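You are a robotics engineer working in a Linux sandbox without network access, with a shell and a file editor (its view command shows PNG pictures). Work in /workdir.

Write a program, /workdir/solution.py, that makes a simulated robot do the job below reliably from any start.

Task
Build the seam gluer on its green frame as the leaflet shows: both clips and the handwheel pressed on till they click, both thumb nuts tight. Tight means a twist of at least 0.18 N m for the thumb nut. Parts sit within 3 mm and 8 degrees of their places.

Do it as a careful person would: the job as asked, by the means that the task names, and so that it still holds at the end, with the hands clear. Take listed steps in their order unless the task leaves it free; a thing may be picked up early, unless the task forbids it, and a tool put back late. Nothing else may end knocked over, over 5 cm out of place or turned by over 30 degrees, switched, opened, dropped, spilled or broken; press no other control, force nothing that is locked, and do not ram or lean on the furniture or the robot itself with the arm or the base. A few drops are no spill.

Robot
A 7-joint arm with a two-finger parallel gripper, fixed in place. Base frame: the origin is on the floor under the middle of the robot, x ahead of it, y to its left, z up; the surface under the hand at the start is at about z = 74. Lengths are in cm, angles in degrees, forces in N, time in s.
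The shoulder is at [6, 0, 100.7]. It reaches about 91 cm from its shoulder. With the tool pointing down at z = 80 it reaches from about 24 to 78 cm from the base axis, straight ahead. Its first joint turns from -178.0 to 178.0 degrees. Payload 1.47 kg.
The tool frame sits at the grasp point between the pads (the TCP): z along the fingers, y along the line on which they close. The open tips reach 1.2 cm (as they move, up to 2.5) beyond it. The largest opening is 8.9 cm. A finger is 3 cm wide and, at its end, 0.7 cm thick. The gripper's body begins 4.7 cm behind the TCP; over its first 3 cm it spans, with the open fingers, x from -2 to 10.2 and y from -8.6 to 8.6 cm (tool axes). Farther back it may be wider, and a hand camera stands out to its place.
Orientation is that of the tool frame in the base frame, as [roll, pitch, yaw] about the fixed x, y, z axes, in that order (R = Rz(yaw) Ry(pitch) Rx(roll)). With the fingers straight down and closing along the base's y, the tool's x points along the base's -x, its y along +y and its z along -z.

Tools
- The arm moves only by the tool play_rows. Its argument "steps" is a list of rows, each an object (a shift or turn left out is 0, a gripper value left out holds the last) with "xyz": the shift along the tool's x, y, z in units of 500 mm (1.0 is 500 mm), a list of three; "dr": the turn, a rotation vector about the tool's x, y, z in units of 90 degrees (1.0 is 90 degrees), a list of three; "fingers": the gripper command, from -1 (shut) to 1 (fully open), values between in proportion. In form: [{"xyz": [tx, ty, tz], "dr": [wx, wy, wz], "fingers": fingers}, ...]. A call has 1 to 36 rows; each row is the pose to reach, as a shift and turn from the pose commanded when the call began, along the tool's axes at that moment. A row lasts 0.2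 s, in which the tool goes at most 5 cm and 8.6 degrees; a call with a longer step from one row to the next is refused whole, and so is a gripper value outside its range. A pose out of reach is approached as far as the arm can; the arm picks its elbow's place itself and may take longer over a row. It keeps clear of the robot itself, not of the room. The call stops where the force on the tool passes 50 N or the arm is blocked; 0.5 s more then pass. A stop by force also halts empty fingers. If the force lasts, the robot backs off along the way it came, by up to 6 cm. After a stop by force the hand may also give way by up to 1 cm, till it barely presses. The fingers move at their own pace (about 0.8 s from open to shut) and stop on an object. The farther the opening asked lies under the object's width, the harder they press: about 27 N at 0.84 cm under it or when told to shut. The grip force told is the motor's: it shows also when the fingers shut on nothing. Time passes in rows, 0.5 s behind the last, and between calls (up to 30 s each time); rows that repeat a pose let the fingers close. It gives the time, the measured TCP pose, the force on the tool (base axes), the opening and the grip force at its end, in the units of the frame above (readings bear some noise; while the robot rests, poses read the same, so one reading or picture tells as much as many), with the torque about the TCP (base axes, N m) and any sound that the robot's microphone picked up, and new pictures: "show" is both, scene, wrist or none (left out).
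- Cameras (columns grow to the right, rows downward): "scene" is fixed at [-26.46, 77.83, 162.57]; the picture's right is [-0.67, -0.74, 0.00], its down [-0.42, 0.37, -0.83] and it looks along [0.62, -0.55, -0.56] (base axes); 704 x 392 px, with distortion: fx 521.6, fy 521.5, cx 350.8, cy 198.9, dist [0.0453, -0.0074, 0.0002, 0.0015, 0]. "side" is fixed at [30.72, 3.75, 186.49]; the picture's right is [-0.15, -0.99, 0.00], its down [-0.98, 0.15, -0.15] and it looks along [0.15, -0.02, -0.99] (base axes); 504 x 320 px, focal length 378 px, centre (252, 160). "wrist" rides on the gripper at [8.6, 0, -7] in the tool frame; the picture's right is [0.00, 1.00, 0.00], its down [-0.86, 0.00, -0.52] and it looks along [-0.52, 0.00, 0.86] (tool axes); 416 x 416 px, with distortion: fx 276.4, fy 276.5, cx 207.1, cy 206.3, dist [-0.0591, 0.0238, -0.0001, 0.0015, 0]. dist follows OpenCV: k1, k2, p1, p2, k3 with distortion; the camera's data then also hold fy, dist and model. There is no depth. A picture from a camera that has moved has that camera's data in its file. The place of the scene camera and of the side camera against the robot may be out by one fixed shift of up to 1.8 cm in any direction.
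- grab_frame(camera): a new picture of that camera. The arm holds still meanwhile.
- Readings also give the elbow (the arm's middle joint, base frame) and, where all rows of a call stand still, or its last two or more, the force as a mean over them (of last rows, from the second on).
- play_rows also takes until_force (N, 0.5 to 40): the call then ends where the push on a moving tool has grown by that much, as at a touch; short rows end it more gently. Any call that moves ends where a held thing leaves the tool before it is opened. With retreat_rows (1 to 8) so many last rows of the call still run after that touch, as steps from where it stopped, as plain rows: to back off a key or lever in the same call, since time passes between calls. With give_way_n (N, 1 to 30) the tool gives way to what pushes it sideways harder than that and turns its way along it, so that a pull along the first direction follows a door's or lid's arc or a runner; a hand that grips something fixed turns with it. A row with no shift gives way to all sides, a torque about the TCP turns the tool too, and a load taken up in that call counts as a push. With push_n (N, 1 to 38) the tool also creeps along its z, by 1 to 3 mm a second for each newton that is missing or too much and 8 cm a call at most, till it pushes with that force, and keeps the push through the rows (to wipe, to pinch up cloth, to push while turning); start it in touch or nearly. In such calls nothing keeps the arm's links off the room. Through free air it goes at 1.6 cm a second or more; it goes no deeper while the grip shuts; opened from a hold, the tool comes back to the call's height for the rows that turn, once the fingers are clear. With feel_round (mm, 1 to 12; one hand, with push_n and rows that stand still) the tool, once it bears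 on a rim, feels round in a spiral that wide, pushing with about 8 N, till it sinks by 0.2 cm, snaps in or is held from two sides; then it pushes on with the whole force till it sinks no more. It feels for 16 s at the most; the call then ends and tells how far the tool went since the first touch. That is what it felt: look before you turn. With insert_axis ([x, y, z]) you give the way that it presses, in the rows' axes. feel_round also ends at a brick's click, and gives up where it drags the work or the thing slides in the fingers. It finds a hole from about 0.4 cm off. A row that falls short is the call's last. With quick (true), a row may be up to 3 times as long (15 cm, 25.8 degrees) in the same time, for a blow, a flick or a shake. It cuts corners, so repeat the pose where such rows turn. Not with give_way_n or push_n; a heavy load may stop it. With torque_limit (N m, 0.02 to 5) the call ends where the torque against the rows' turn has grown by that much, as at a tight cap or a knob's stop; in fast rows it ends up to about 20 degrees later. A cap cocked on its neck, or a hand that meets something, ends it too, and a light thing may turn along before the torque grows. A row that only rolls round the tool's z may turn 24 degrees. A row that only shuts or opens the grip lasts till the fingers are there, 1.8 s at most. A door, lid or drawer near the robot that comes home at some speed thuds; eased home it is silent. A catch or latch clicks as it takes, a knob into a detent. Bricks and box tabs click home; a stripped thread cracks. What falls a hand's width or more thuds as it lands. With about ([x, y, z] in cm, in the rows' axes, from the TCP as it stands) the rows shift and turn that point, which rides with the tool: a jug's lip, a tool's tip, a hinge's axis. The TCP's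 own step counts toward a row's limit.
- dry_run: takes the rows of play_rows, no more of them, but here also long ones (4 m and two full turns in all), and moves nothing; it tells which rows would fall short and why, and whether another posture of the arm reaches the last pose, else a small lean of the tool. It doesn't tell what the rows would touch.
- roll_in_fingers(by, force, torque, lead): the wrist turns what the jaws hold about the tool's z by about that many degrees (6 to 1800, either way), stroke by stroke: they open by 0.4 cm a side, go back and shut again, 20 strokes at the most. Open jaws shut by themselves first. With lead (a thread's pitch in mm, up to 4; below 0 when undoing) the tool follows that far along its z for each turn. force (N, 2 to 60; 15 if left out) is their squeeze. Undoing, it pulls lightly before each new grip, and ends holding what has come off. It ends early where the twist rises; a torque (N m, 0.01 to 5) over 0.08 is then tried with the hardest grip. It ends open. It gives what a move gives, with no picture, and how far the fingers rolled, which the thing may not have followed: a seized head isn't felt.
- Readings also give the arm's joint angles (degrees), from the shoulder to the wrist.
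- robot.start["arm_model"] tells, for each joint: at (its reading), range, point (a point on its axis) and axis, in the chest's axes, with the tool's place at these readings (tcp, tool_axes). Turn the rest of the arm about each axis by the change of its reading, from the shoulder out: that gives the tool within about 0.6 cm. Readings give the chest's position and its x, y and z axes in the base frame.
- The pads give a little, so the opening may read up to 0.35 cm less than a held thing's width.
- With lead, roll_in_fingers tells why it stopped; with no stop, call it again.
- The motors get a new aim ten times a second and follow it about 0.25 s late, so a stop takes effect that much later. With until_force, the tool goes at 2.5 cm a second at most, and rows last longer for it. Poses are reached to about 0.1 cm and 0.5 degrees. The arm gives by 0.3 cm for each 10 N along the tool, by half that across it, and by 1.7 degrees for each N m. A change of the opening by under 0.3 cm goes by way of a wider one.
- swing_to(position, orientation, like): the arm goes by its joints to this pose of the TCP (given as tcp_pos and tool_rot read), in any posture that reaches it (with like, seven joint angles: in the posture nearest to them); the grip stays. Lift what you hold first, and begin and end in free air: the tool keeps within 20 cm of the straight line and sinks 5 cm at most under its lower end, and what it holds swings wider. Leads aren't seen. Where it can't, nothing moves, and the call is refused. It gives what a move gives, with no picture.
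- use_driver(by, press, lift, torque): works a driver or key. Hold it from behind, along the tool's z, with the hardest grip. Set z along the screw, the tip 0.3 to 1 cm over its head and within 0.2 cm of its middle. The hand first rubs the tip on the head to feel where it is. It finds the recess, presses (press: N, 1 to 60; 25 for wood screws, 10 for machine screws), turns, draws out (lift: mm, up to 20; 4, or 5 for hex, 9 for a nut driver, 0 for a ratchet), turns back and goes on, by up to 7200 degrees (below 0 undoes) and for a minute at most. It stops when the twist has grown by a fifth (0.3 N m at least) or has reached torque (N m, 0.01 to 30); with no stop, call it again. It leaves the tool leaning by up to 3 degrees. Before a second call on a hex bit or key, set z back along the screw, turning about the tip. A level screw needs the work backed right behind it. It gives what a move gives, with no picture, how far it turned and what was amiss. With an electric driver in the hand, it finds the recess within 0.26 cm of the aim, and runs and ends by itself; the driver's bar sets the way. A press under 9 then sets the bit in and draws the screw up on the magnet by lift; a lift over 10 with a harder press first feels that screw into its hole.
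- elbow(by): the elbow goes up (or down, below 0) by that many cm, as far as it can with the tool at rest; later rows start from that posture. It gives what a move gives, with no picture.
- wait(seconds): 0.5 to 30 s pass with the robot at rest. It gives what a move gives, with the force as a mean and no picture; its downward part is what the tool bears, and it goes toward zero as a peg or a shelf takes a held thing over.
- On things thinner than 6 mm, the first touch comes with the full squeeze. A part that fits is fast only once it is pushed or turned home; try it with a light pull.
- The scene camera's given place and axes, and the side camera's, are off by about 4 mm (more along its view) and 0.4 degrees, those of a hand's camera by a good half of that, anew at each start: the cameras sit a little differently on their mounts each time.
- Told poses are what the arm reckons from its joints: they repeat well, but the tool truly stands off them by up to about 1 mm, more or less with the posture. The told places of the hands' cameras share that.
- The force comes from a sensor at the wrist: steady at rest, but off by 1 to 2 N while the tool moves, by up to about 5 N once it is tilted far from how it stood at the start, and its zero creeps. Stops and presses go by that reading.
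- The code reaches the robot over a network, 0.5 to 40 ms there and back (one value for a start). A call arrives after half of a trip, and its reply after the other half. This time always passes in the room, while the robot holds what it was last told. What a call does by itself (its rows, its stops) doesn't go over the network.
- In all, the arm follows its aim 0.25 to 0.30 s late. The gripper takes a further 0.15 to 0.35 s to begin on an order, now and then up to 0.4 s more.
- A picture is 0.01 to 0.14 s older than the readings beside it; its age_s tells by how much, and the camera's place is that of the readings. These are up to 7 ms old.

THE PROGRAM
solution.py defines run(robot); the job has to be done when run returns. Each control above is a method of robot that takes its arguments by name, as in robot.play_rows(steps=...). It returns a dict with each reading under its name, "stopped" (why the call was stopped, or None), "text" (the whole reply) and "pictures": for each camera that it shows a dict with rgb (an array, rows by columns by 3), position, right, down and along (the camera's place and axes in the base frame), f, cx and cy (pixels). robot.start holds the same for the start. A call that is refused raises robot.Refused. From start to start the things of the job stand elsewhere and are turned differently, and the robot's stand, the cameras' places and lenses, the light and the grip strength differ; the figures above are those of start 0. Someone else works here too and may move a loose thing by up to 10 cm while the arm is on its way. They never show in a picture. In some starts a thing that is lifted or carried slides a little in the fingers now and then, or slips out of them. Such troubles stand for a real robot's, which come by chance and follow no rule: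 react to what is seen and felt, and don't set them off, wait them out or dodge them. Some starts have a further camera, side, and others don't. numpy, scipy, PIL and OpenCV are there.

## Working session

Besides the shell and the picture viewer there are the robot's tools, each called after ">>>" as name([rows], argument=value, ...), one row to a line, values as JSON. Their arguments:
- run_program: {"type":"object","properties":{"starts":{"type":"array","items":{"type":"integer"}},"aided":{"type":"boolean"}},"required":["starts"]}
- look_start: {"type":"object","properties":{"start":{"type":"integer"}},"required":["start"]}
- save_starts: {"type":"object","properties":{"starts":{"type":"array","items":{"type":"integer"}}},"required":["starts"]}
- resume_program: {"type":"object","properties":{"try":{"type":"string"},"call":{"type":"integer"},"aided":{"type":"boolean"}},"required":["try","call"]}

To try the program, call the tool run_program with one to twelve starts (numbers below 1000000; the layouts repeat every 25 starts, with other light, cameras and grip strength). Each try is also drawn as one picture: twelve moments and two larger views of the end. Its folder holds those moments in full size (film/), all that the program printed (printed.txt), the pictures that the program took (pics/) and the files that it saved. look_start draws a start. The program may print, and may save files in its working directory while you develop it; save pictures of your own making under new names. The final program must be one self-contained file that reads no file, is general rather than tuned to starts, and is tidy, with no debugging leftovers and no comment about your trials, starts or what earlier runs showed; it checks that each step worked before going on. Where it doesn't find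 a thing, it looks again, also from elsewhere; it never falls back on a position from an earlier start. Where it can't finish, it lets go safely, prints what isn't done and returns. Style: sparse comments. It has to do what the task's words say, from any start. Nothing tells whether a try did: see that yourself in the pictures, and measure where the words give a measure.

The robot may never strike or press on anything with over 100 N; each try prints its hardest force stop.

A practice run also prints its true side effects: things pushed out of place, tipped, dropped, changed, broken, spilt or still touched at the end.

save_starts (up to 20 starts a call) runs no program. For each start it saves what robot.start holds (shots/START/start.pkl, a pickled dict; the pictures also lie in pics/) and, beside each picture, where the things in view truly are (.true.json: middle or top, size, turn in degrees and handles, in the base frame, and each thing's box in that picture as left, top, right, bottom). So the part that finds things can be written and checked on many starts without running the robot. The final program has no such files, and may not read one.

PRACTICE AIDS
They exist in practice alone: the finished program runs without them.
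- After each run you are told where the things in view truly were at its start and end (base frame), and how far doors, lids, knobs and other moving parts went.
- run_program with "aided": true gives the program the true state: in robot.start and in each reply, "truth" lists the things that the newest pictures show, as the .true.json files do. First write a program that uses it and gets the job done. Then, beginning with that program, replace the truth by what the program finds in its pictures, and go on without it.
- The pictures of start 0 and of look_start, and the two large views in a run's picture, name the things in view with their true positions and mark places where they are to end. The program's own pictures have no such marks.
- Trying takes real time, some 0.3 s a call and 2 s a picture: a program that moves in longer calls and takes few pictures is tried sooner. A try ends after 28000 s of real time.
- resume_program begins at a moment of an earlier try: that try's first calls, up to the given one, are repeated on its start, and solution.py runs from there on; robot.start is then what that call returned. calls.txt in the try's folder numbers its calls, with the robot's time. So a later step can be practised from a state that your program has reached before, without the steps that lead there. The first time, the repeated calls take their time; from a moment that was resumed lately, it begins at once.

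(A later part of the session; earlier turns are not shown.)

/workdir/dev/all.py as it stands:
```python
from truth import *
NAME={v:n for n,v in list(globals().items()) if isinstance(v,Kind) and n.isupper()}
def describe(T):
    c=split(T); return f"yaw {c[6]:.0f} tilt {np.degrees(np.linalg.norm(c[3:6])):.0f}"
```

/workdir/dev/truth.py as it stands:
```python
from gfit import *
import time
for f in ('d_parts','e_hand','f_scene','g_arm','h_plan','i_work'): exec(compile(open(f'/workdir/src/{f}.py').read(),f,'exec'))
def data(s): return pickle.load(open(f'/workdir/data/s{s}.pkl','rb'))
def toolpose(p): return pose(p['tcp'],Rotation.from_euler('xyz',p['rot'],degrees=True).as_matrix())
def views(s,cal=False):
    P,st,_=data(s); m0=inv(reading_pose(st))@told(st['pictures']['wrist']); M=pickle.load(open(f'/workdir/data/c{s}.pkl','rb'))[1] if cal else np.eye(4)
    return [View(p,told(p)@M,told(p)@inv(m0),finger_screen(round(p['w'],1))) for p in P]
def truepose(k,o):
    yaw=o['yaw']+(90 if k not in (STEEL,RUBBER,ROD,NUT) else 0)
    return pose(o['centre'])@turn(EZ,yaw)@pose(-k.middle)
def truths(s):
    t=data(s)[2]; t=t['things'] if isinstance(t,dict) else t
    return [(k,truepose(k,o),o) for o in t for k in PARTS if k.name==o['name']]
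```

>>> run_program(starts=[22,23,24,25])

```text
start 22: the program ran to its end; ended at 1340 s after 475 calls; force stops 0; side effects: none; picture: runs/038_start22/film.png
truly, at the start (base frame, cm): low bronze bearing middle [40.7, -5.5, 74.9], turned 98.0 degrees; low bronze bearing middle [27.4, 26.7, 74.9], turned -31.0 degrees; tall white bearing middle [53.1, 15.4, 75.9], turned -13.0 degrees; tall white bearing middle [73.5, 36.4, 75.9], turned 159.0 degrees; black pressure block middle [55.2, 22.0, 75.0], turned 117.0 degrees; black pressure block middle [47.3, 8.4, 75.0], turned 128.0 degrees; steel paste roller middle [49.4, -31.3, 77.5], turned 0.0 degrees; red rubber roller middle [56.9, -30.2, 77.5], turned 0.0 degrees; brass metering rod middle [63.4, -29.1, 77.4], turned 0.0 degrees; paste pan middle [71.4, -8.6, 75.8], turned 68.0 degrees; feed table middle [51.6, 36.3, 75.7], turned -89.0 degrees; yellow delivery plate middle [64.0, 32.4, 75.6], turned -95.0 degrees; blue side guide middle [62.9, 19.0, 74.6], turned -4.0 degrees; blue side guide middle [60.3, 8.5, 74.6], turned 64.0 degrees; orange clip middle [75.9, -32.3, 74.7], turned 62.0 degrees; thumb nut middle [69.6, -27.1, 74.7], turned -36.0 degrees
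truly, at the end (base frame, cm): low bronze bearing middle [57.0, -14.1, 78.9], turned 90.0 degrees; low bronze bearing middle [57.0, 0.7, 78.9], turned -90.0 degrees; tall white bearing middle [57.0, -14.2, 81.7], turned -90.0 degrees; tall white bearing middle [57.0, 0.7, 81.7], turned -90.0 degrees; black pressure block middle [57.0, -14.1, 84.7], turned 90.0 degrees; black pressure block middle [57.0, 0.7, 84.7], turned 90.0 degrees; steel paste roller middle [57.0, -7.7, 79.8], turned 0.0 degrees; red rubber roller middle [57.1, -6.7, 83.6], turned 0.0 degrees; brass metering rod middle [59.9, -5.6, 80.6], turned 0.0 degrees; paste pan middle [57.0, -6.7, 76.8], turned -90.0 degrees; feed table middle [51.5, -6.8, 81.7], turned 90.0 degrees; yellow delivery plate middle [63.2, -6.7, 81.4], turned 90.0 degrees; blue side guide middle [51.5, -2.2, 82.6], turned -90.0 degrees; blue side guide middle [51.5, -11.1, 82.6], turned 90.0 degrees; orange clip middle [57.0, 0.7, 86.5], turned 90.0 degrees; thumb nut middle [69.6, -27.1, 74.7], turned -36.0 degrees
there is no way to take the thumb nut; trying again
there is no way to take the thumb nut; trying again
there is no way to take the thumb nut; trying again
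there is no way to take the thumb nut; trying again
there is no way to take the thumb nut; trying again
Stopped: the thumb nut couldn't be seated. Not done: thumb nut, thumb nut

start 23: the program ran to its end; ended at 1168 s after 378 calls; force stops 0; side effects: none; picture: runs/038_start23/film.png
truly, at the start (base frame, cm): low bronze bearing middle [76.2, 18.4, 74.9], turned 46.0 degrees; low bronze bearing middle [52.1, 6.6, 74.9], turned -122.0 degrees; tall white bearing middle [49.5, 21.0, 75.9], turned 168.0 degrees; tall white bearing middle [35.1, 19.9, 75.9], turned -178.0 degrees; black pressure block middle [41.3, -4.9, 75.0], turned -74.0 degrees; black pressure block middle [33.5, 6.4, 75.0], turned 176.0 degrees; steel paste roller middle [49.4, -31.3, 77.5], turned 0.0 degrees; red rubber roller middle [56.9, -30.2, 77.5], turned 0.0 degrees; brass metering rod middle [63.4, -29.1, 77.4], turned 0.0 degrees; paste pan middle [69.3, 8.7, 75.8], turned -75.0 degrees; feed table middle [52.8, 36.2, 75.7], turned -90.0 degrees; yellow delivery plate middle [64.7, 25.6, 74.4], turned -97.0 degrees; blue side guide middle [55.1, 13.5, 74.6], turned 170.0 degrees; blue side guide middle [37.9, 31.6, 74.6], turned 2.0 degrees; orange clip middle [68.0, -16.1, 74.7], turned 6.0 degrees; thumb nut middle [51.8, -18.0, 74.7], turned 100.0 degrees
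truly, at the end (base frame, cm): low bronze bearing middle [57.0, 0.7, 78.9], turned 90.0 degrees; low bronze bearing middle [57.1, -14.1, 78.9], turned 90.0 degrees; tall white bearing middle [57.1, -14.2, 81.7], turned 90.0 degrees; tall white bearing middle [57.0, 0.7, 81.7], turned 90.0 degrees; black pressure block middle [57.0, -14.1, 84.7], turned -90.0 degrees; black pressure block middle [57.0, 0.7, 84.7], turned 90.0 degrees; steel paste roller middle [57.1, -7.7, 79.8], turned 0.0 degrees; red rubber roller middle [57.1, -6.8, 83.6], turned 0.0 degrees; brass metering rod middle [59.8, -5.6, 80.6], turned 0.0 degrees; paste pan middle [57.1, -6.7, 76.8], turned -90.0 degrees; feed table middle [51.5, -6.8, 81.7], turned 90.0 degrees; yellow delivery plate middle [63.3, -6.7, 81.4], turned 90.0 degrees; blue side guide middle [51.6, -11.1, 82.6], turned 90.0 degrees; blue side guide middle [51.5, -2.3, 82.6], turned -90.0 degrees; orange clip middle [57.0, -14.1, 86.5], turned 90.0 degrees; thumb nut middle [50.1, -11.1, 83.9], turned 112.0 degrees

start 24: the program ran to its end; ended at 1201 s after 416 calls; force stops 0; side effects: none; picture: runs/038_start24/film.png
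truly, at the start (base frame, cm): low bronze bearing middle [68.4, 19.0, 74.9], turned 114.0 degrees; low bronze bearing middle [69.5, 28.0, 74.9], turned -33.0 degrees; tall white bearing middle [58.9, 35.9, 75.9], turned 17.0 degrees; tall white bearing middle [62.1, 16.5, 75.9], turned 128.0 degrees; black pressure block middle [72.0, 33.9, 75.0], turned 65.0 degrees; black pressure block middle [36.2, 11.9, 75.0], turned 136.0 degrees; steel paste roller middle [49.4, -21.3, 77.5], turned 0.0 degrees; red rubber roller middle [56.9, -20.2, 77.5], turned 0.0 degrees; brass metering rod middle [63.4, -19.1, 77.4], turned 0.0 degrees; paste pan middle [52.2, 23.1, 75.8], turned -16.0 degrees; feed table middle [48.7, 34.9, 74.3], turned -86.0 degrees; yellow delivery plate middle [63.4, 45.1, 75.8], turned -85.0 degrees; blue side guide middle [72.0, 47.3, 74.6], turned -96.0 degrees; blue side guide middle [40.9, 49.1, 74.6], turned 74.0 degrees; orange clip middle [39.3, -6.6, 74.7], turned 4.0 degrees; thumb nut middle [72.4, 5.0, 74.7], turned 90.0 degrees
truly, at the end (base frame, cm): low bronze bearing middle [57.0, -4.1, 78.9], turned 90.0 degrees; low bronze bearing middle [57.1, 10.7, 78.9], turned -90.0 degrees; tall white bearing middle [57.1, 10.7, 81.7], turned -90.0 degrees; tall white bearing middle [57.1, -4.1, 81.7], turned 90.0 degrees; black pressure block middle [57.1, 10.7, 84.7], turned 90.0 degrees; black pressure block middle [57.0, -4.1, 84.7], turned 90.0 degrees; steel paste roller middle [57.0, 2.3, 79.8], turned 0.0 degrees; red rubber roller middle [57.1, 3.3, 83.6], turned 0.0 degrees; brass metering rod middle [59.8, 4.3, 80.6], turned -1.0 degrees; paste pan middle [57.1, 3.3, 76.8], turned -90.0 degrees; feed table middle [51.4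, 3.3, 81.7], turned -90.0 degrees; yellow delivery plate middle [63.2, 3.3, 81.4], turned -90.0 degrees; blue side guide middle [51.5, 7.7, 82.6], turned -90.0 degrees; blue side guide middle [51.5, -1.1, 82.6], turned 90.0 degrees; orange clip middle [57.0, 10.7, 86.5], turned 90.0 degrees; thumb nut middle [50.1, -1.1, 83.9], turned 70.0 degrees

start 25: the program ran to its end; ended at 2469 s after 836 calls; force stops 0; side effects: none; picture: runs/038_start25/film.png
truly, at the start (base frame, cm): low bronze bearing middle [36.7, 4.9, 74.9], turned -95.0 degrees; low bronze bearing middle [81.6, 21.3, 74.9], turned -66.0 degrees; tall white bearing middle [37.3, -12.2, 75.9], turned -20.0 degrees; tall white bearing middle [68.4, -3.3, 75.9], turned 4.0 degrees; black pressure block middle [46.1, 15.5, 75.0], turned 158.0 degrees; black pressure block middle [87.5, 20.4, 75.0], turned -162.0 degrees; steel paste roller middle [49.4, -31.3, 77.5], turned 0.0 degrees; red rubber roller middle [56.9, -30.2, 77.5], turned 0.0 degrees; brass metering rod middle [63.4, -29.1, 77.4], turned 0.0 degrees; paste pan middle [66.1, 18.9, 75.8], turned -98.0 degrees; feed table middle [53.3, 36.3, 75.7], turned -90.0 degrees; yellow delivery plate middle [68.9, 35.6, 74.4], turned -94.0 degrees; blue side guide middle [43.0, 24.2, 74.6], turned -131.0 degrees; blue side guide middle [53.9, 12.1, 74.6], turned 33.0 degrees; orange clip middle [39.3, -5.9, 74.7], turned 158.0 degrees; thumb nut middle [72.1, 3.0, 74.7], turned 4.0 degrees
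truly, at the end (base frame, cm): low bronze bearing middle [56.9, -14.1, 78.9], turned -90.0 degrees; low bronze bearing middle [57.0, 0.7, 78.9], turned 90.0 degrees; tall white bearing middle [57.0, 0.7, 81.7], turned -90.0 degrees; tall white bearing middle [57.1, -14.1, 81.7], turned 90.0 degrees; black pressure block middle [57.0, -14.1, 84.7], turned 90.0 degrees; black pressure block middle [57.0, 0.7, 84.7], turned 90.0 degrees; steel paste roller middle [57.0, -7.7, 79.8], turned 0.0 degrees; red rubber roller middle [57.0, -6.7, 83.6], turned 0.0 degrees; brass metering rod middle [59.8, -5.7, 80.6], turned -1.0 degrees; paste pan middle [57.0, -6.8, 76.8], turned 90.0 degrees; feed table middle [51.5, -6.8, 81.7], turned 90.0 degrees; yellow delivery plate middle [63.2, -6.7, 81.4], turned 90.0 degrees; blue side guide middle [51.5, -2.3, 82.6], turned -90.0 degrees; blue side guide middle [51.5, -11.1, 82.6], turned -90.0 degrees; orange clip middle [57.0, -14.1, 86.5], turned 90.0 degrees; thumb nut middle [50.1, -11.1, 83.9], turned -11.0 degrees
the steel paste roller isn't where it was; trying again
the steel paste roller isn't where it was; trying again
the steel paste roller isn't where it was; trying again
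the steel paste roller isn't where it was; trying again
```

View /workdir/runs/038_start22/film.png

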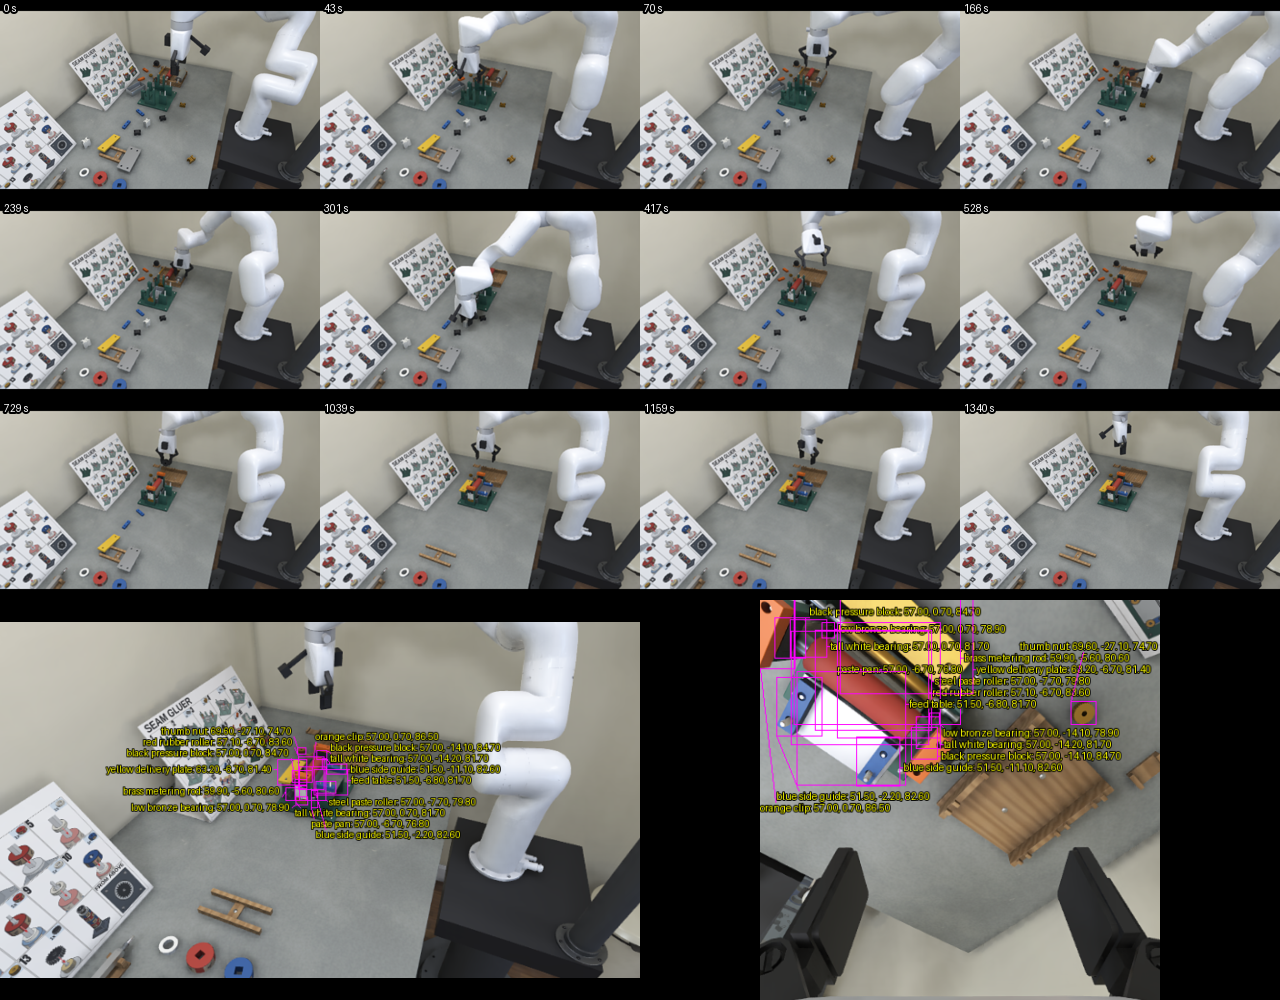

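```bash
cd /workdir; ls runs/038_start22 runs/038_start22/pics | head -30; ls runs/038_start22/pics | wc -l; tail -95 runs/038_start22/calls.txt | awk '{printf "%s %s %s; ", $1,$2,substr($4,1,4)}'; cat dev/rv.py; cat runs/038_start22/pics/$(ls runs/038_start22/pics | grep json | tail -1)
```

```text
runs/038_start22:
calls.txt
film
film.png
pics
printed.txt
solution.py

runs/038_start22/pics:
000_scene.json
000_scene.png
000_side.json
000_side.png
000_wrist.json
000_wrist.png
004_wrist.json
004_wrist.png
006_wrist.json
006_wrist.png
008_wrist.json
008_wrist.png
010_wrist.json
010_wrist.png
013_wrist.json
013_wrist.png
015_wrist.json
015_wrist.png
017_wrist.json
017_wrist.png
019_wrist.json
308
381 857.4 play; 382 857.4 grab; 383 858.4 play; 384 862.0 play; 385 863.3 play; 386 864.7 play; 387 866.3 play; 388 866.3 grab; 389 899.0 play; 390 899.1 grab; 391 901.5 play; 392 901.5 grab; 393 903.9 play; 394 903.9 grab; 395 938.1 play; 396 938.1 grab; 397 940.7 play; 398 940.7 grab; 399 943.4 play; 400 943.4 grab; 401 957.3 play; 402 957.3 grab; 403 959.8 play; 404 959.8 grab; 405 962.5 play; 406 962.5 grab; 407 965.0 play; 408 965.0 grab; 409 999.9 play; 410 1000.0 grab; 411 1002.2 play; 412 1002.2 grab; 413 1004.6 play; 414 1004.6 grab; 415 1038.8 play; 416 1038.8 grab; 417 1041.4 play; 418 1041.4 grab; 419 1044.0 play; 420 1044.0 grab; 421 1058.2 play; 422 1058.2 grab; 423 1060.6 play; 424 1060.6 grab; 425 1063.2 play; 426 1063.2 grab; 427 1065.7 play; 428 1065.7 grab; 429 1100.6 play; 430 1100.7 grab; 431 1103.1 play; 432 1103.1 grab; 433 1105.5 play; 434 1105.5 grab; 435 1139.7 play; 436 1139.7 grab; 437 1142.3 play; 438 1142.3 grab; 439 1145.0 play; 440 1145.0 grab; 441 1159.1 play; 442 1159.1 grab; 443 1161.5 play; 444 1161.5 grab; 445 1164.2 play; 446 1164.2 grab; 447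 1166.6 play; 448 1166.6 grab; 449 1201.6 play; 450 1201.6 grab; 451 1204.0 play; 452 1204.0 grab; 453 1206.5 play; 454 1206.5 grab; 455 1240.6 play; 456 1240.6 grab; 457 1243.3 play; 458 1243.3 grab; 459 1245.9 play; 460 1245.9 grab; 461 1260.9 play; 462 1260.9 grab; 463 1263.3 play; 464 1263.3 grab; 465 1265.9 play; 466 1265.9 grab; 467 1268.3 play; 468 1268.4 grab; 469 1303.3 play; 470 1303.3 grab; 471 1305.8 play; 472 1305.8 grab; 473 1308.2 play; 474 1308.2 grab; 475 1340.0 play; from all import *
import glob,json
def rundir(r): return glob.glob(f'/workdir/runs/{r}*')[0]
def looks(r):
    d=rundir(r); L=pickle.load(open(d+'/looks.pkl','rb')); fs=sorted(glob.glob(d+'/pics/*_wrist.json'),key=lambda f:int(f.split('/')[-1].split('_')[0]))[-len(L):]; out={}
    for (n,cam,hand,w),f in zip(L,fs):
        p=json.load(open(f)); p['rgb']=cv2.imread(f[:-5]+'.png')[:,:,::-1]; out[n]=(p,cam,hand,w)
    return out
def view(L,n): p,cam,hand,w=L[n]; return View(p,cam,hand,finger_screen(round(w,1)))
def state(r,c=None):
    fs=sorted(glob.glob(rundir(r)+'/state*.pkl'),key=lambda f:int(f.split('state')[-1][:-4])); f=fs[-1] if c is None else [f for f in fs if int(f.split('state')[-1][:-4])<=c][-1]
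    D=pickle.load(open(f,'rb')); S=Scene(D['table']); S.borders=[(Shape([Prism(1,a,b,ring)],99),T) for a,b,ring,T in D['borders']]
    for n,T,loose,score,rg in D['things']:
        t=Thing(globals()[n],T,score); t.loose=loose; S.things.append(t)
    S.frame=S.things[0]; return S
def rp(S,p,r=(0,0,0)): return S.frame.T@nudge(pose(p),np.r_[0,0,0,np.radians(r)])
{"position": [65.15, -10.73, 100.6], "right": [0.6532, -0.7572, 0.0036], "down": [-0.6495, -0.5577, 0.5168], "along": [-0.3893, -0.3399, -0.8561], "f": 276.4, "cx": 207.1, "cy": 206.3, "fy": 276.5, "dist": [-0.0591, 0.0238, -0.0001, 0.0015, 0], "model": "radial", "age_s": 0.026}
```

```bash
cd /workdir; cat > dev/mm.py <<'E'
import sys,cv2,numpy as np,glob
run=glob.glob(f'/workdir/runs/{sys.argv[1]}*')[0]; ims=[]
for n in sys.argv[2:]:
    im=cv2.imread(f'{run}/pics/{int(n):03d}_wrist.png'); cv2.putText(im,n,(5,20),0,0.7,(0,255,255),2); ims.append(im)
while len(ims)%4 and len(ims)>4: ims.append(0*ims[0])
cv2.imwrite('/workdir/out/m.png',np.vstack([np.hstack(ims[i:i+4]) for i in range(0,len(ims),4)]))
E
python dev/mm.py 038_start22 390 392 394 396 402 404 406 408; ls runs/038_start22/pics | grep wrist.png | cut -c1-3 | tr '\n' ' '
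```

```text
000 004 006 008 010 013 015 017 019 022 024 027 029 031 034 036 039 042 044 047 050 052 055 057 060 063 072 079 082 090 097 099 108 115 118 126 132 135 143 149 152 160 167 170 178 185 188 196 202 204 207 209 211 213 215 218 220 222 224 227 229 231 234 236 238 240 242 250 255 257 259 262 264 266 268 270 272 274 276 278 281 283 285 287 290 292 294 301 307 309 316 324 332 340 348 355 363 372 379 386 389 396 402 404 411 416 419 427 433 436 438 440 442 444 446 449 451 453 455 457 459 461 464 466 468 470 472 474 476 479 481 483 485 487 489 492 494 496 498 500 502 504 507 509 511 513 515 517 519 521 523 526 [ WARN:0@0.018] global loadsave.cpp:275 findDecoder imread_('/workdir/runs/038_start22/pics/390_wrist.png'): can't open/read file: check file path/integrity
[ WARN:0@0.019] global loadsave.cpp:275 findDecoder imread_('/workdir/runs/038_start22/pics/392_wrist.png'): can't open/read file: check file path/integrity
[ WARN:0@0.019] global loadsave.cpp:275 findDecoder imread_('/workdir/runs/038_start22/pics/394_wrist.png'): can't open/read file: check file path/integrity
[ WARN:0@0.054] global loadsave.cpp:275 findDecoder imread_('/workdir/runs/038_start22/pics/406_wrist.png'): can't open/read file: check file path/integrity
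[ WARN:0@0.054] global loadsave.cpp:275 findDecoder imread_('/workdir/runs/038_start22/pics/408_wrist.png'): can't open/read file: check file path/integrity
Traceback (most recent call last):
  File "/workdir/dev/mm.py", line 6, in <module>
    cv2.imwrite('/workdir/out/m.png',np.vstack([np.hstack(ims[i:i+4]) for i in range(0,len(ims),4)]))
                                                ~~~~~~~~~^^^^^^^^^^^^
ValueError: all the input arrays must have same number of dimensions, but the array at index 0 has 1 dimension(s) and the array at index 3 has 3 dimension(s)
```

View /workdir/out/m.png

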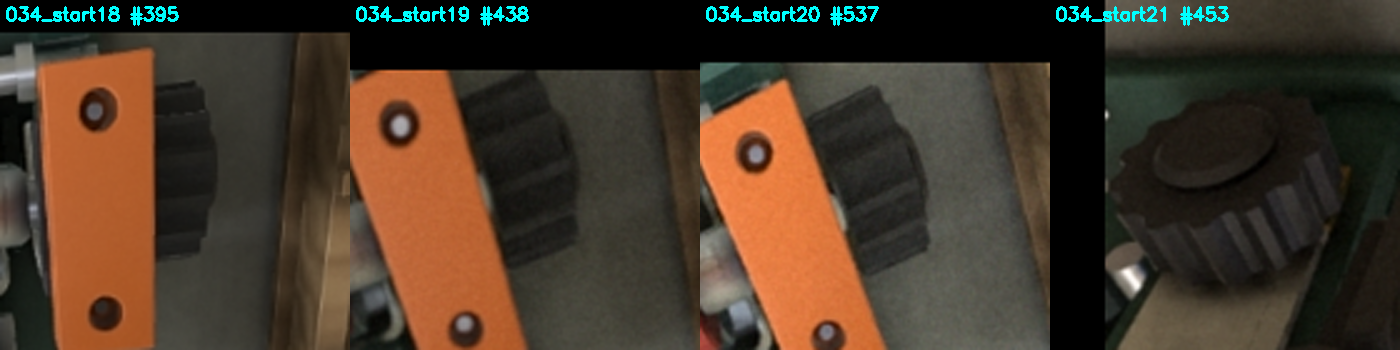

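```bash
cd /workdir; python dev/mm.py 038_start22 433 436 438 440 442 444 446 449 451 453 455 457
```

```text
(no output)
```

View /workdir/out/m.png

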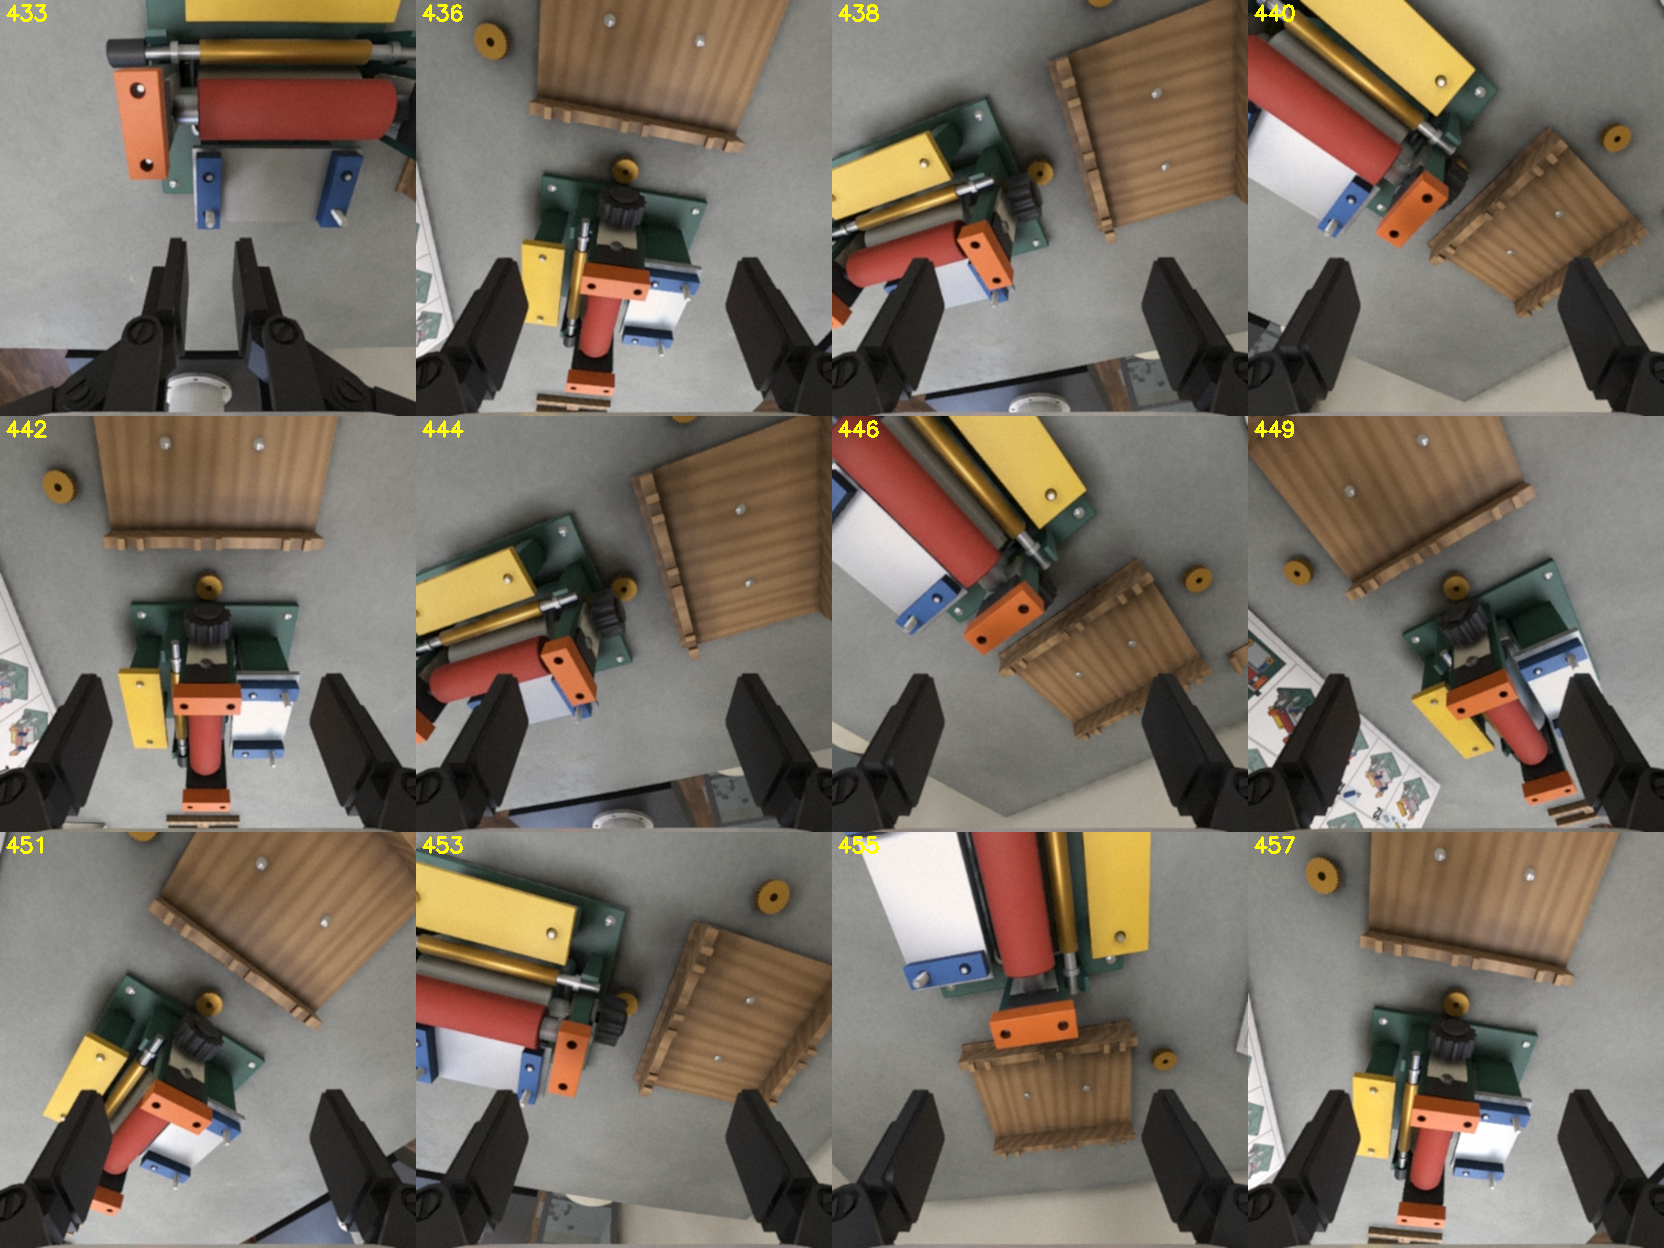

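```bash
cd /workdir; python dev/mm.py 038_start22 4 6 8 24 27 29 31 34; cp out/m.png out/m1.png; ls runs/038_start25/pics | grep wrist.png | cut -c1-3 | tr '\n' ' '; head -330 runs/038_start25/calls.txt | tail -240 | awk '{printf "%s %s %s; ", $1,$2,substr($4,1,4)}'
```

```text
000 004 006 008 011 013 015 018 020 022 025 028 030 033 035 037 040 043 045 048 050 053 056 058 061 063 066 069 077 085 087 096 103 107 110 112 127 130 132 134 137 139 141 144 151 158 161 164 166 169 172 174 176 178 181 183 185 187 189 192 194 196 199 201 204 206 208 210 213 215 217 219 221 224 226 228 230 234 236 238 240 242 245 247 249 251 255 257 259 261 264 268 270 272 275 278 280 282 284 286 288 291 293 295 297 299 302 304 306 308 310 312 314 316 319 321 323 325 327 331 333 335 337 339 341 343 345 348 352 354 356 358 362 364 366 368 371 373 375 378 380 382 385 387 389 391 393 395 397 399 401 403 406 408 410 412 414 416 418 420 423 425 427 429 431 434 436 438 440 442 445 447 451 453 455 457 459 461 463 465 467 469 471 474 477 479 481 483 485 487 489 491 499 501 506 509 516 521 523 531 537 539 546 551 554 561 567 571 578 583 585 587 590 592 594 596 598 600 602 604 606 609 611 613 615 617 619 621 623 625 634 636 638 641 643 645 647 649 651 653 662 664 666 668 670 672 674 676 684 692 694 696 698 700 702 704 706 713 718 722 729 737 744 752 759 767 770 777 786 793 798 801 808 813 816 823 828 830 837 843 846 853 870 873 880 896 91 228.9 grab; 92 234.3 play; 93 237.2 play; 94 239.0 play; 95 241.0 play; 96 242.7 play; 97 248.3 play; 98 256.1 play; 99 258.0 play; 100 259.3 play; 101 260.9 play; 102 263.0 play; 103 267.7 play; 104 267.7 grab; 105 270.3 play; 106 270.3 grab; 107 273.0 play; 108 273.1 grab; 109 282.6 play; 110 282.7 grab; 111 285.1 play; 112 285.1 grab; 113 287.7 play; 114 287.7 grab; 115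 290.1 play; 116 290.1 grab; 117 303.5 play; 118 303.6 grab; 119 306.8 play; 120 309.9 play; 121 311.5 play; 122 312.8 play; 123 314.4 play; 124 317.5 play; 125 317.5 grab; 126 318.5 play; 127 326.2 play; 128 327.2 play; 129 328.5 play; 130 330.4 play; 131 330.5 grab; 132 332.3 play; 133 336.0 play; 134 336.0 grab; 135 338.4 play; 136 339.6 play; 137 339.7 grab; 138 342.2 play; 139 342.3 grab; 140 344.9 play; 141 344.9 grab; 142 364.2 play; 143 364.2 grab; 144 366.6 play; 145 366.6 grab; 146 369.2 play; 147 369.2 grab; 148 371.6 play; 149 371.7 grab; 150 395.2 play; 151 395.2 grab; 152 401.1 play; 153 401.1 grab; 154 402.4 play; 155 402.4 grab; 156 407.8 play; 157 407.8 grab; 158 413.4 play; 159 413.5 grab; 160 416.7 play; 161 416.7 grab; 162 420.3 play; 163 420.3 grab; 164 425.3 play; 165 425.3 grab; 166 433.1 play; 167 433.9 play; 168 433.9 grab; 169 435.8 play; 170 435.8 grab; 171 442.0 play; 172 442.0 grab; 173 445.8 play; 174 445.9 grab; 175 449.2 play; 176 449.2 grab; 177 451.0 play; 178 451.1 grab; 179 481.3 play; 180 481.3 grab; 181 483.9 play; 182 483.9 grab; 183 486.5 play; 184 486.5 grab; 185 489.1 play; 186 489.2 grab; 187 491.8 play; 188 491.8 grab; 189 518.9 play; 190 518.9 grab; 191 521.6 play; 192 521.6 grab; 193 524.2 play; 194 524.2 grab; 195 526.7 play; 196 526.8 grab; 197 550.4 play; 198 551.1 play; 199 551.1 grab; 200 553.7 play; 201 553.7 grab; 202 556.3 play; 203 556.3 grab; 204 558.9 play; 205 558.9 grab; 206 561.5 play; 207 561.6 grab; 208 588.9 play; 209 589.0 grab; 210 590.5 play; 211 590.5 grab; 212 592.7 play; 213 592.8 grab; 214 594.8 play; 215 594.8 grab; 216 599.4 play; 217 602.4 swin; 218 606.7 play; 219 606.7 grab; 220 614.1 play; 221 614.1 grab; 222 616.3 play; 223 616.3 grab; 224 619.3 play; 225 619.3 grab; 226 621.5 play; 227 621.5 grab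; 228 624.2 play; 229 626.8 swin; 230 629.5 play; 231 629.5 grab; 232 632.2 play; 233 632.3 grab; 234 638.7 play; 235 638.7 grab; 236 664.6 play; 237 664.6 grab; 238 666.6 play; 239 667.9 play; 240 667.9 grab; 241 670.5 play; 242 670.5 grab; 243 673.1 play; 244 673.1 grab; 245 693.2 play; 246 693.2 grab; 247 695.6 play; 248 695.6 grab; 249 698.2 play; 250 698.3 grab; 251 700.7 play; 252 700.7 grab; 253 723.2 play; 254 723.2 grab; 255 725.6 play; 256 725.6 grab; 257 729.6 play; 258 729.6 grab; 259 735.6 play; 260 735.6 grab; 261 738.9 play; 262 738.9 grab; 263 741.5 play; 264 741.5 grab; 265 745.3 play; 266 745.3 grab; 267 747.5 play; 268 747.5 grab; 269 750.3 play; 270 750.3 grab; 271 753.7 play; 272 753.7 grab; 273 760.4 play; 274 760.5 grab; 275 763.8 play; 276 763.9 grab; 277 786.1 play; 278 786.1 grab; 279 788.7 play; 280 788.7 grab; 281 791.3 play; 282 791.3 grab; 283 793.9 play; 284 793.9 grab; 285 796.5 play; 286 796.5 grab; 287 826.5 play; 288 828.0 play; 289 828.0 grab; 290 830.6 play; 291 830.6 grab; 292 833.2 play; 293 833.2 grab; 294 835.9 play; 295 835.9 grab; 296 838.5 play; 297 838.5 grab; 298 863.2 play; 299 863.2 grab; 300 866.8 play; 301 866.8 grab; 302 870.2 play; 303 870.2 grab; 304 872.7 play; 305 872.7 grab; 306 876.5 play; 307 879.2 swin; 308 882.5 play; 309 882.5 grab; 310 888.9 play; 311 888.9 grab; 312 890.7 play; 313 890.7 grab; 314 893.3 play; 315 893.4 grab; 316 896.9 play; 317 900.4 swin; 318 903.8 play; 319 903.8 grab; 320 910.2 play; 321 910.2 grab; 322 916.2 play; 323 916.3 grab; 324 918.4 play; 325 918.5 grab; 326 924.7 play; 327 924.7 grab; 328 929.9 play; 329 930.0 grab; 330 961.7 play; 
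```

View /workdir/out/m1.png

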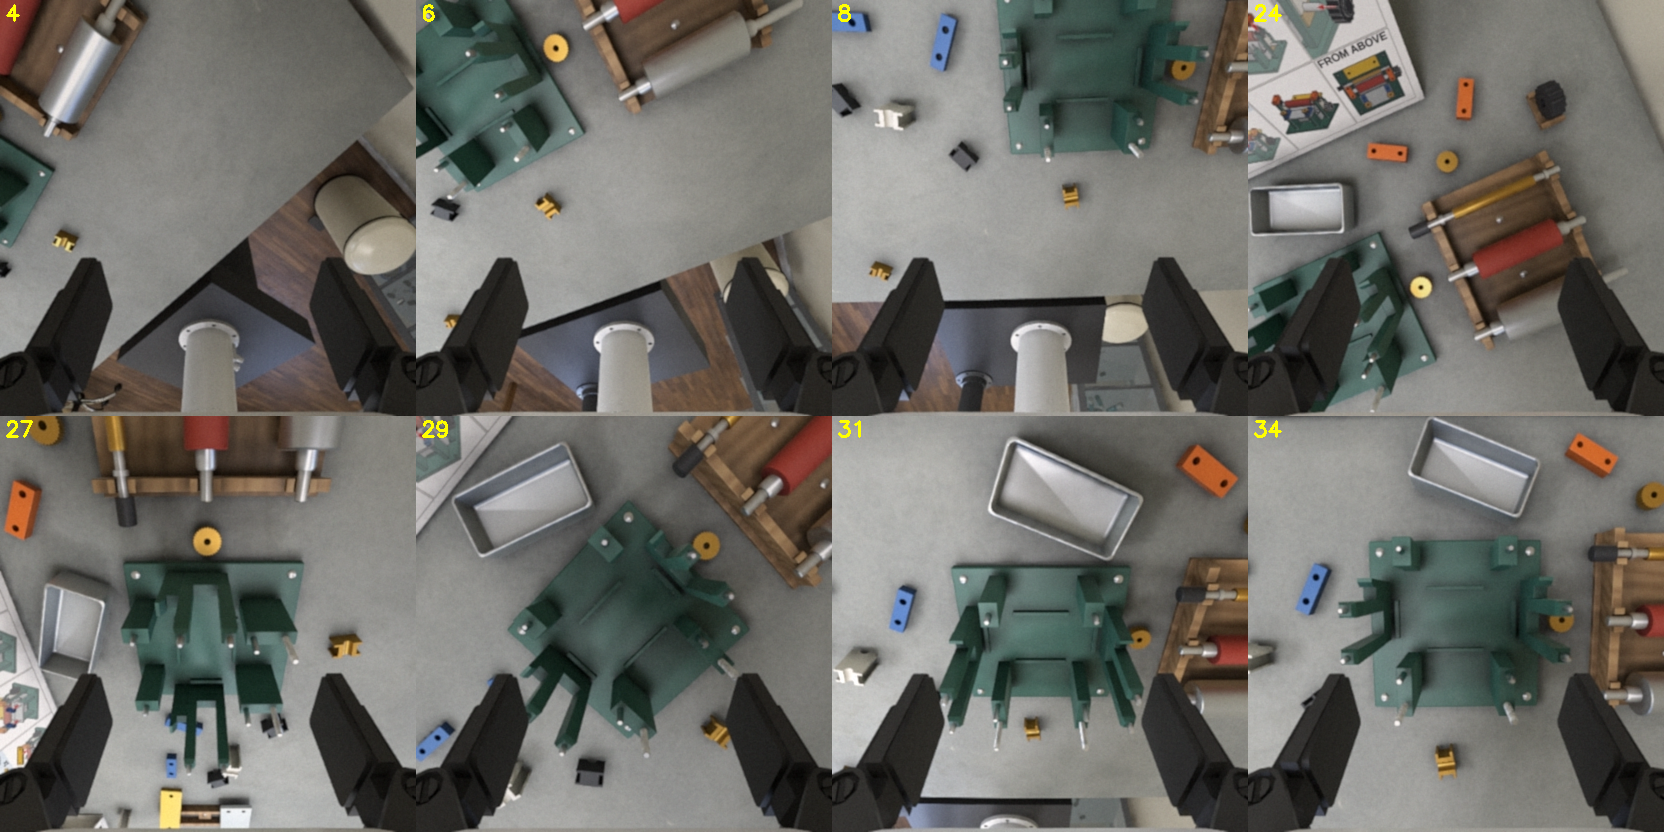

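View /workdir/runs/038_start25/film.png

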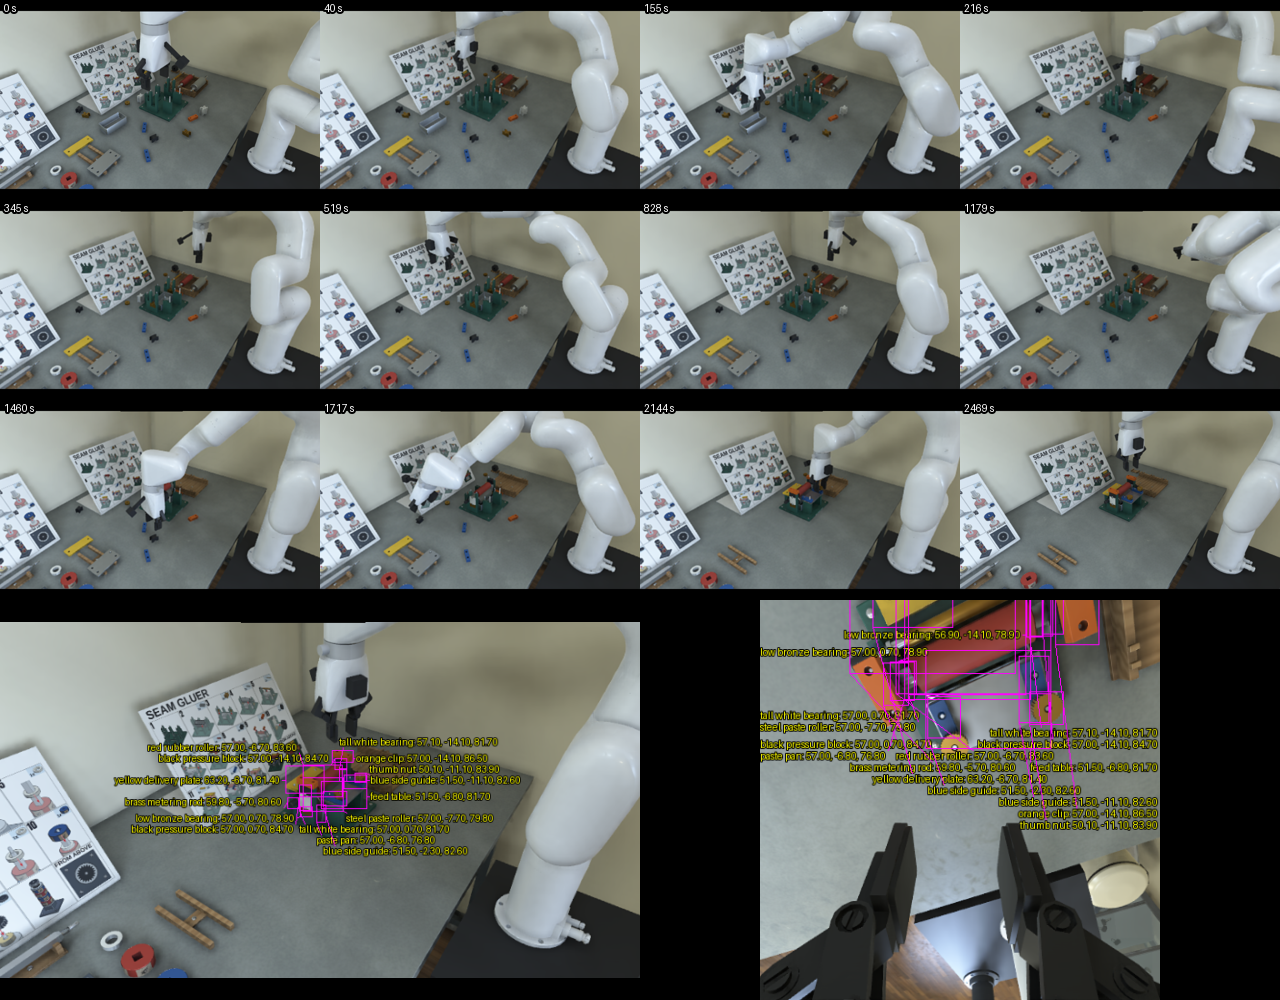

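```bash
cd /workdir; python dev/mm.py 038_start25 4 6 151 158 161 164 166 169 172 174 176 178; sed -n 50,90p runs/038_start25/calls.txt | awk '{printf "%s %s %s; ", $1,$2,substr($4,1,4)}'; cat dev/all.py
```

```text
50 115.9 play; 51 115.9 grab; 52 120.9 play; 53 121.0 grab; 54 155.0 play; 55 155.0 grab; 56 158.1 play; 57 161.3 play; 58 162.8 play; 59 164.8 play; 60 166.4 play; 61 173.1 play; 62 173.1 grab; 63 174.3 play; 64 180.8 play; 65 182.1 play; 66 183.5 play; 67 185.0 play; 68 185.0 grab; 69 190.9 play; 70 190.9 grab; 71 194.0 play; 72 196.9 play; 73 198.7 play; 74 200.2 play; 75 201.8 play; 76 204.7 play; 77 204.7 grab; 78 205.7 play; 79 213.5 play; 80 214.4 play; 81 215.7 play; 82 217.7 play; 83 217.7 grab; 84 221.8 play; 85 224.1 swin; 86 226.1 play; 87 226.1 grab; 88 227.5 play; 89 227.5 grab; 90 228.9 play; from truth import *
NAME={v:n for n,v in list(globals().items()) if isinstance(v,Kind) and n.isupper()}
def describe(T):
    c=split(T); return f"yaw {c[6]:.0f} tilt {np.degrees(np.linalg.norm(c[3:6])):.0f}"
```

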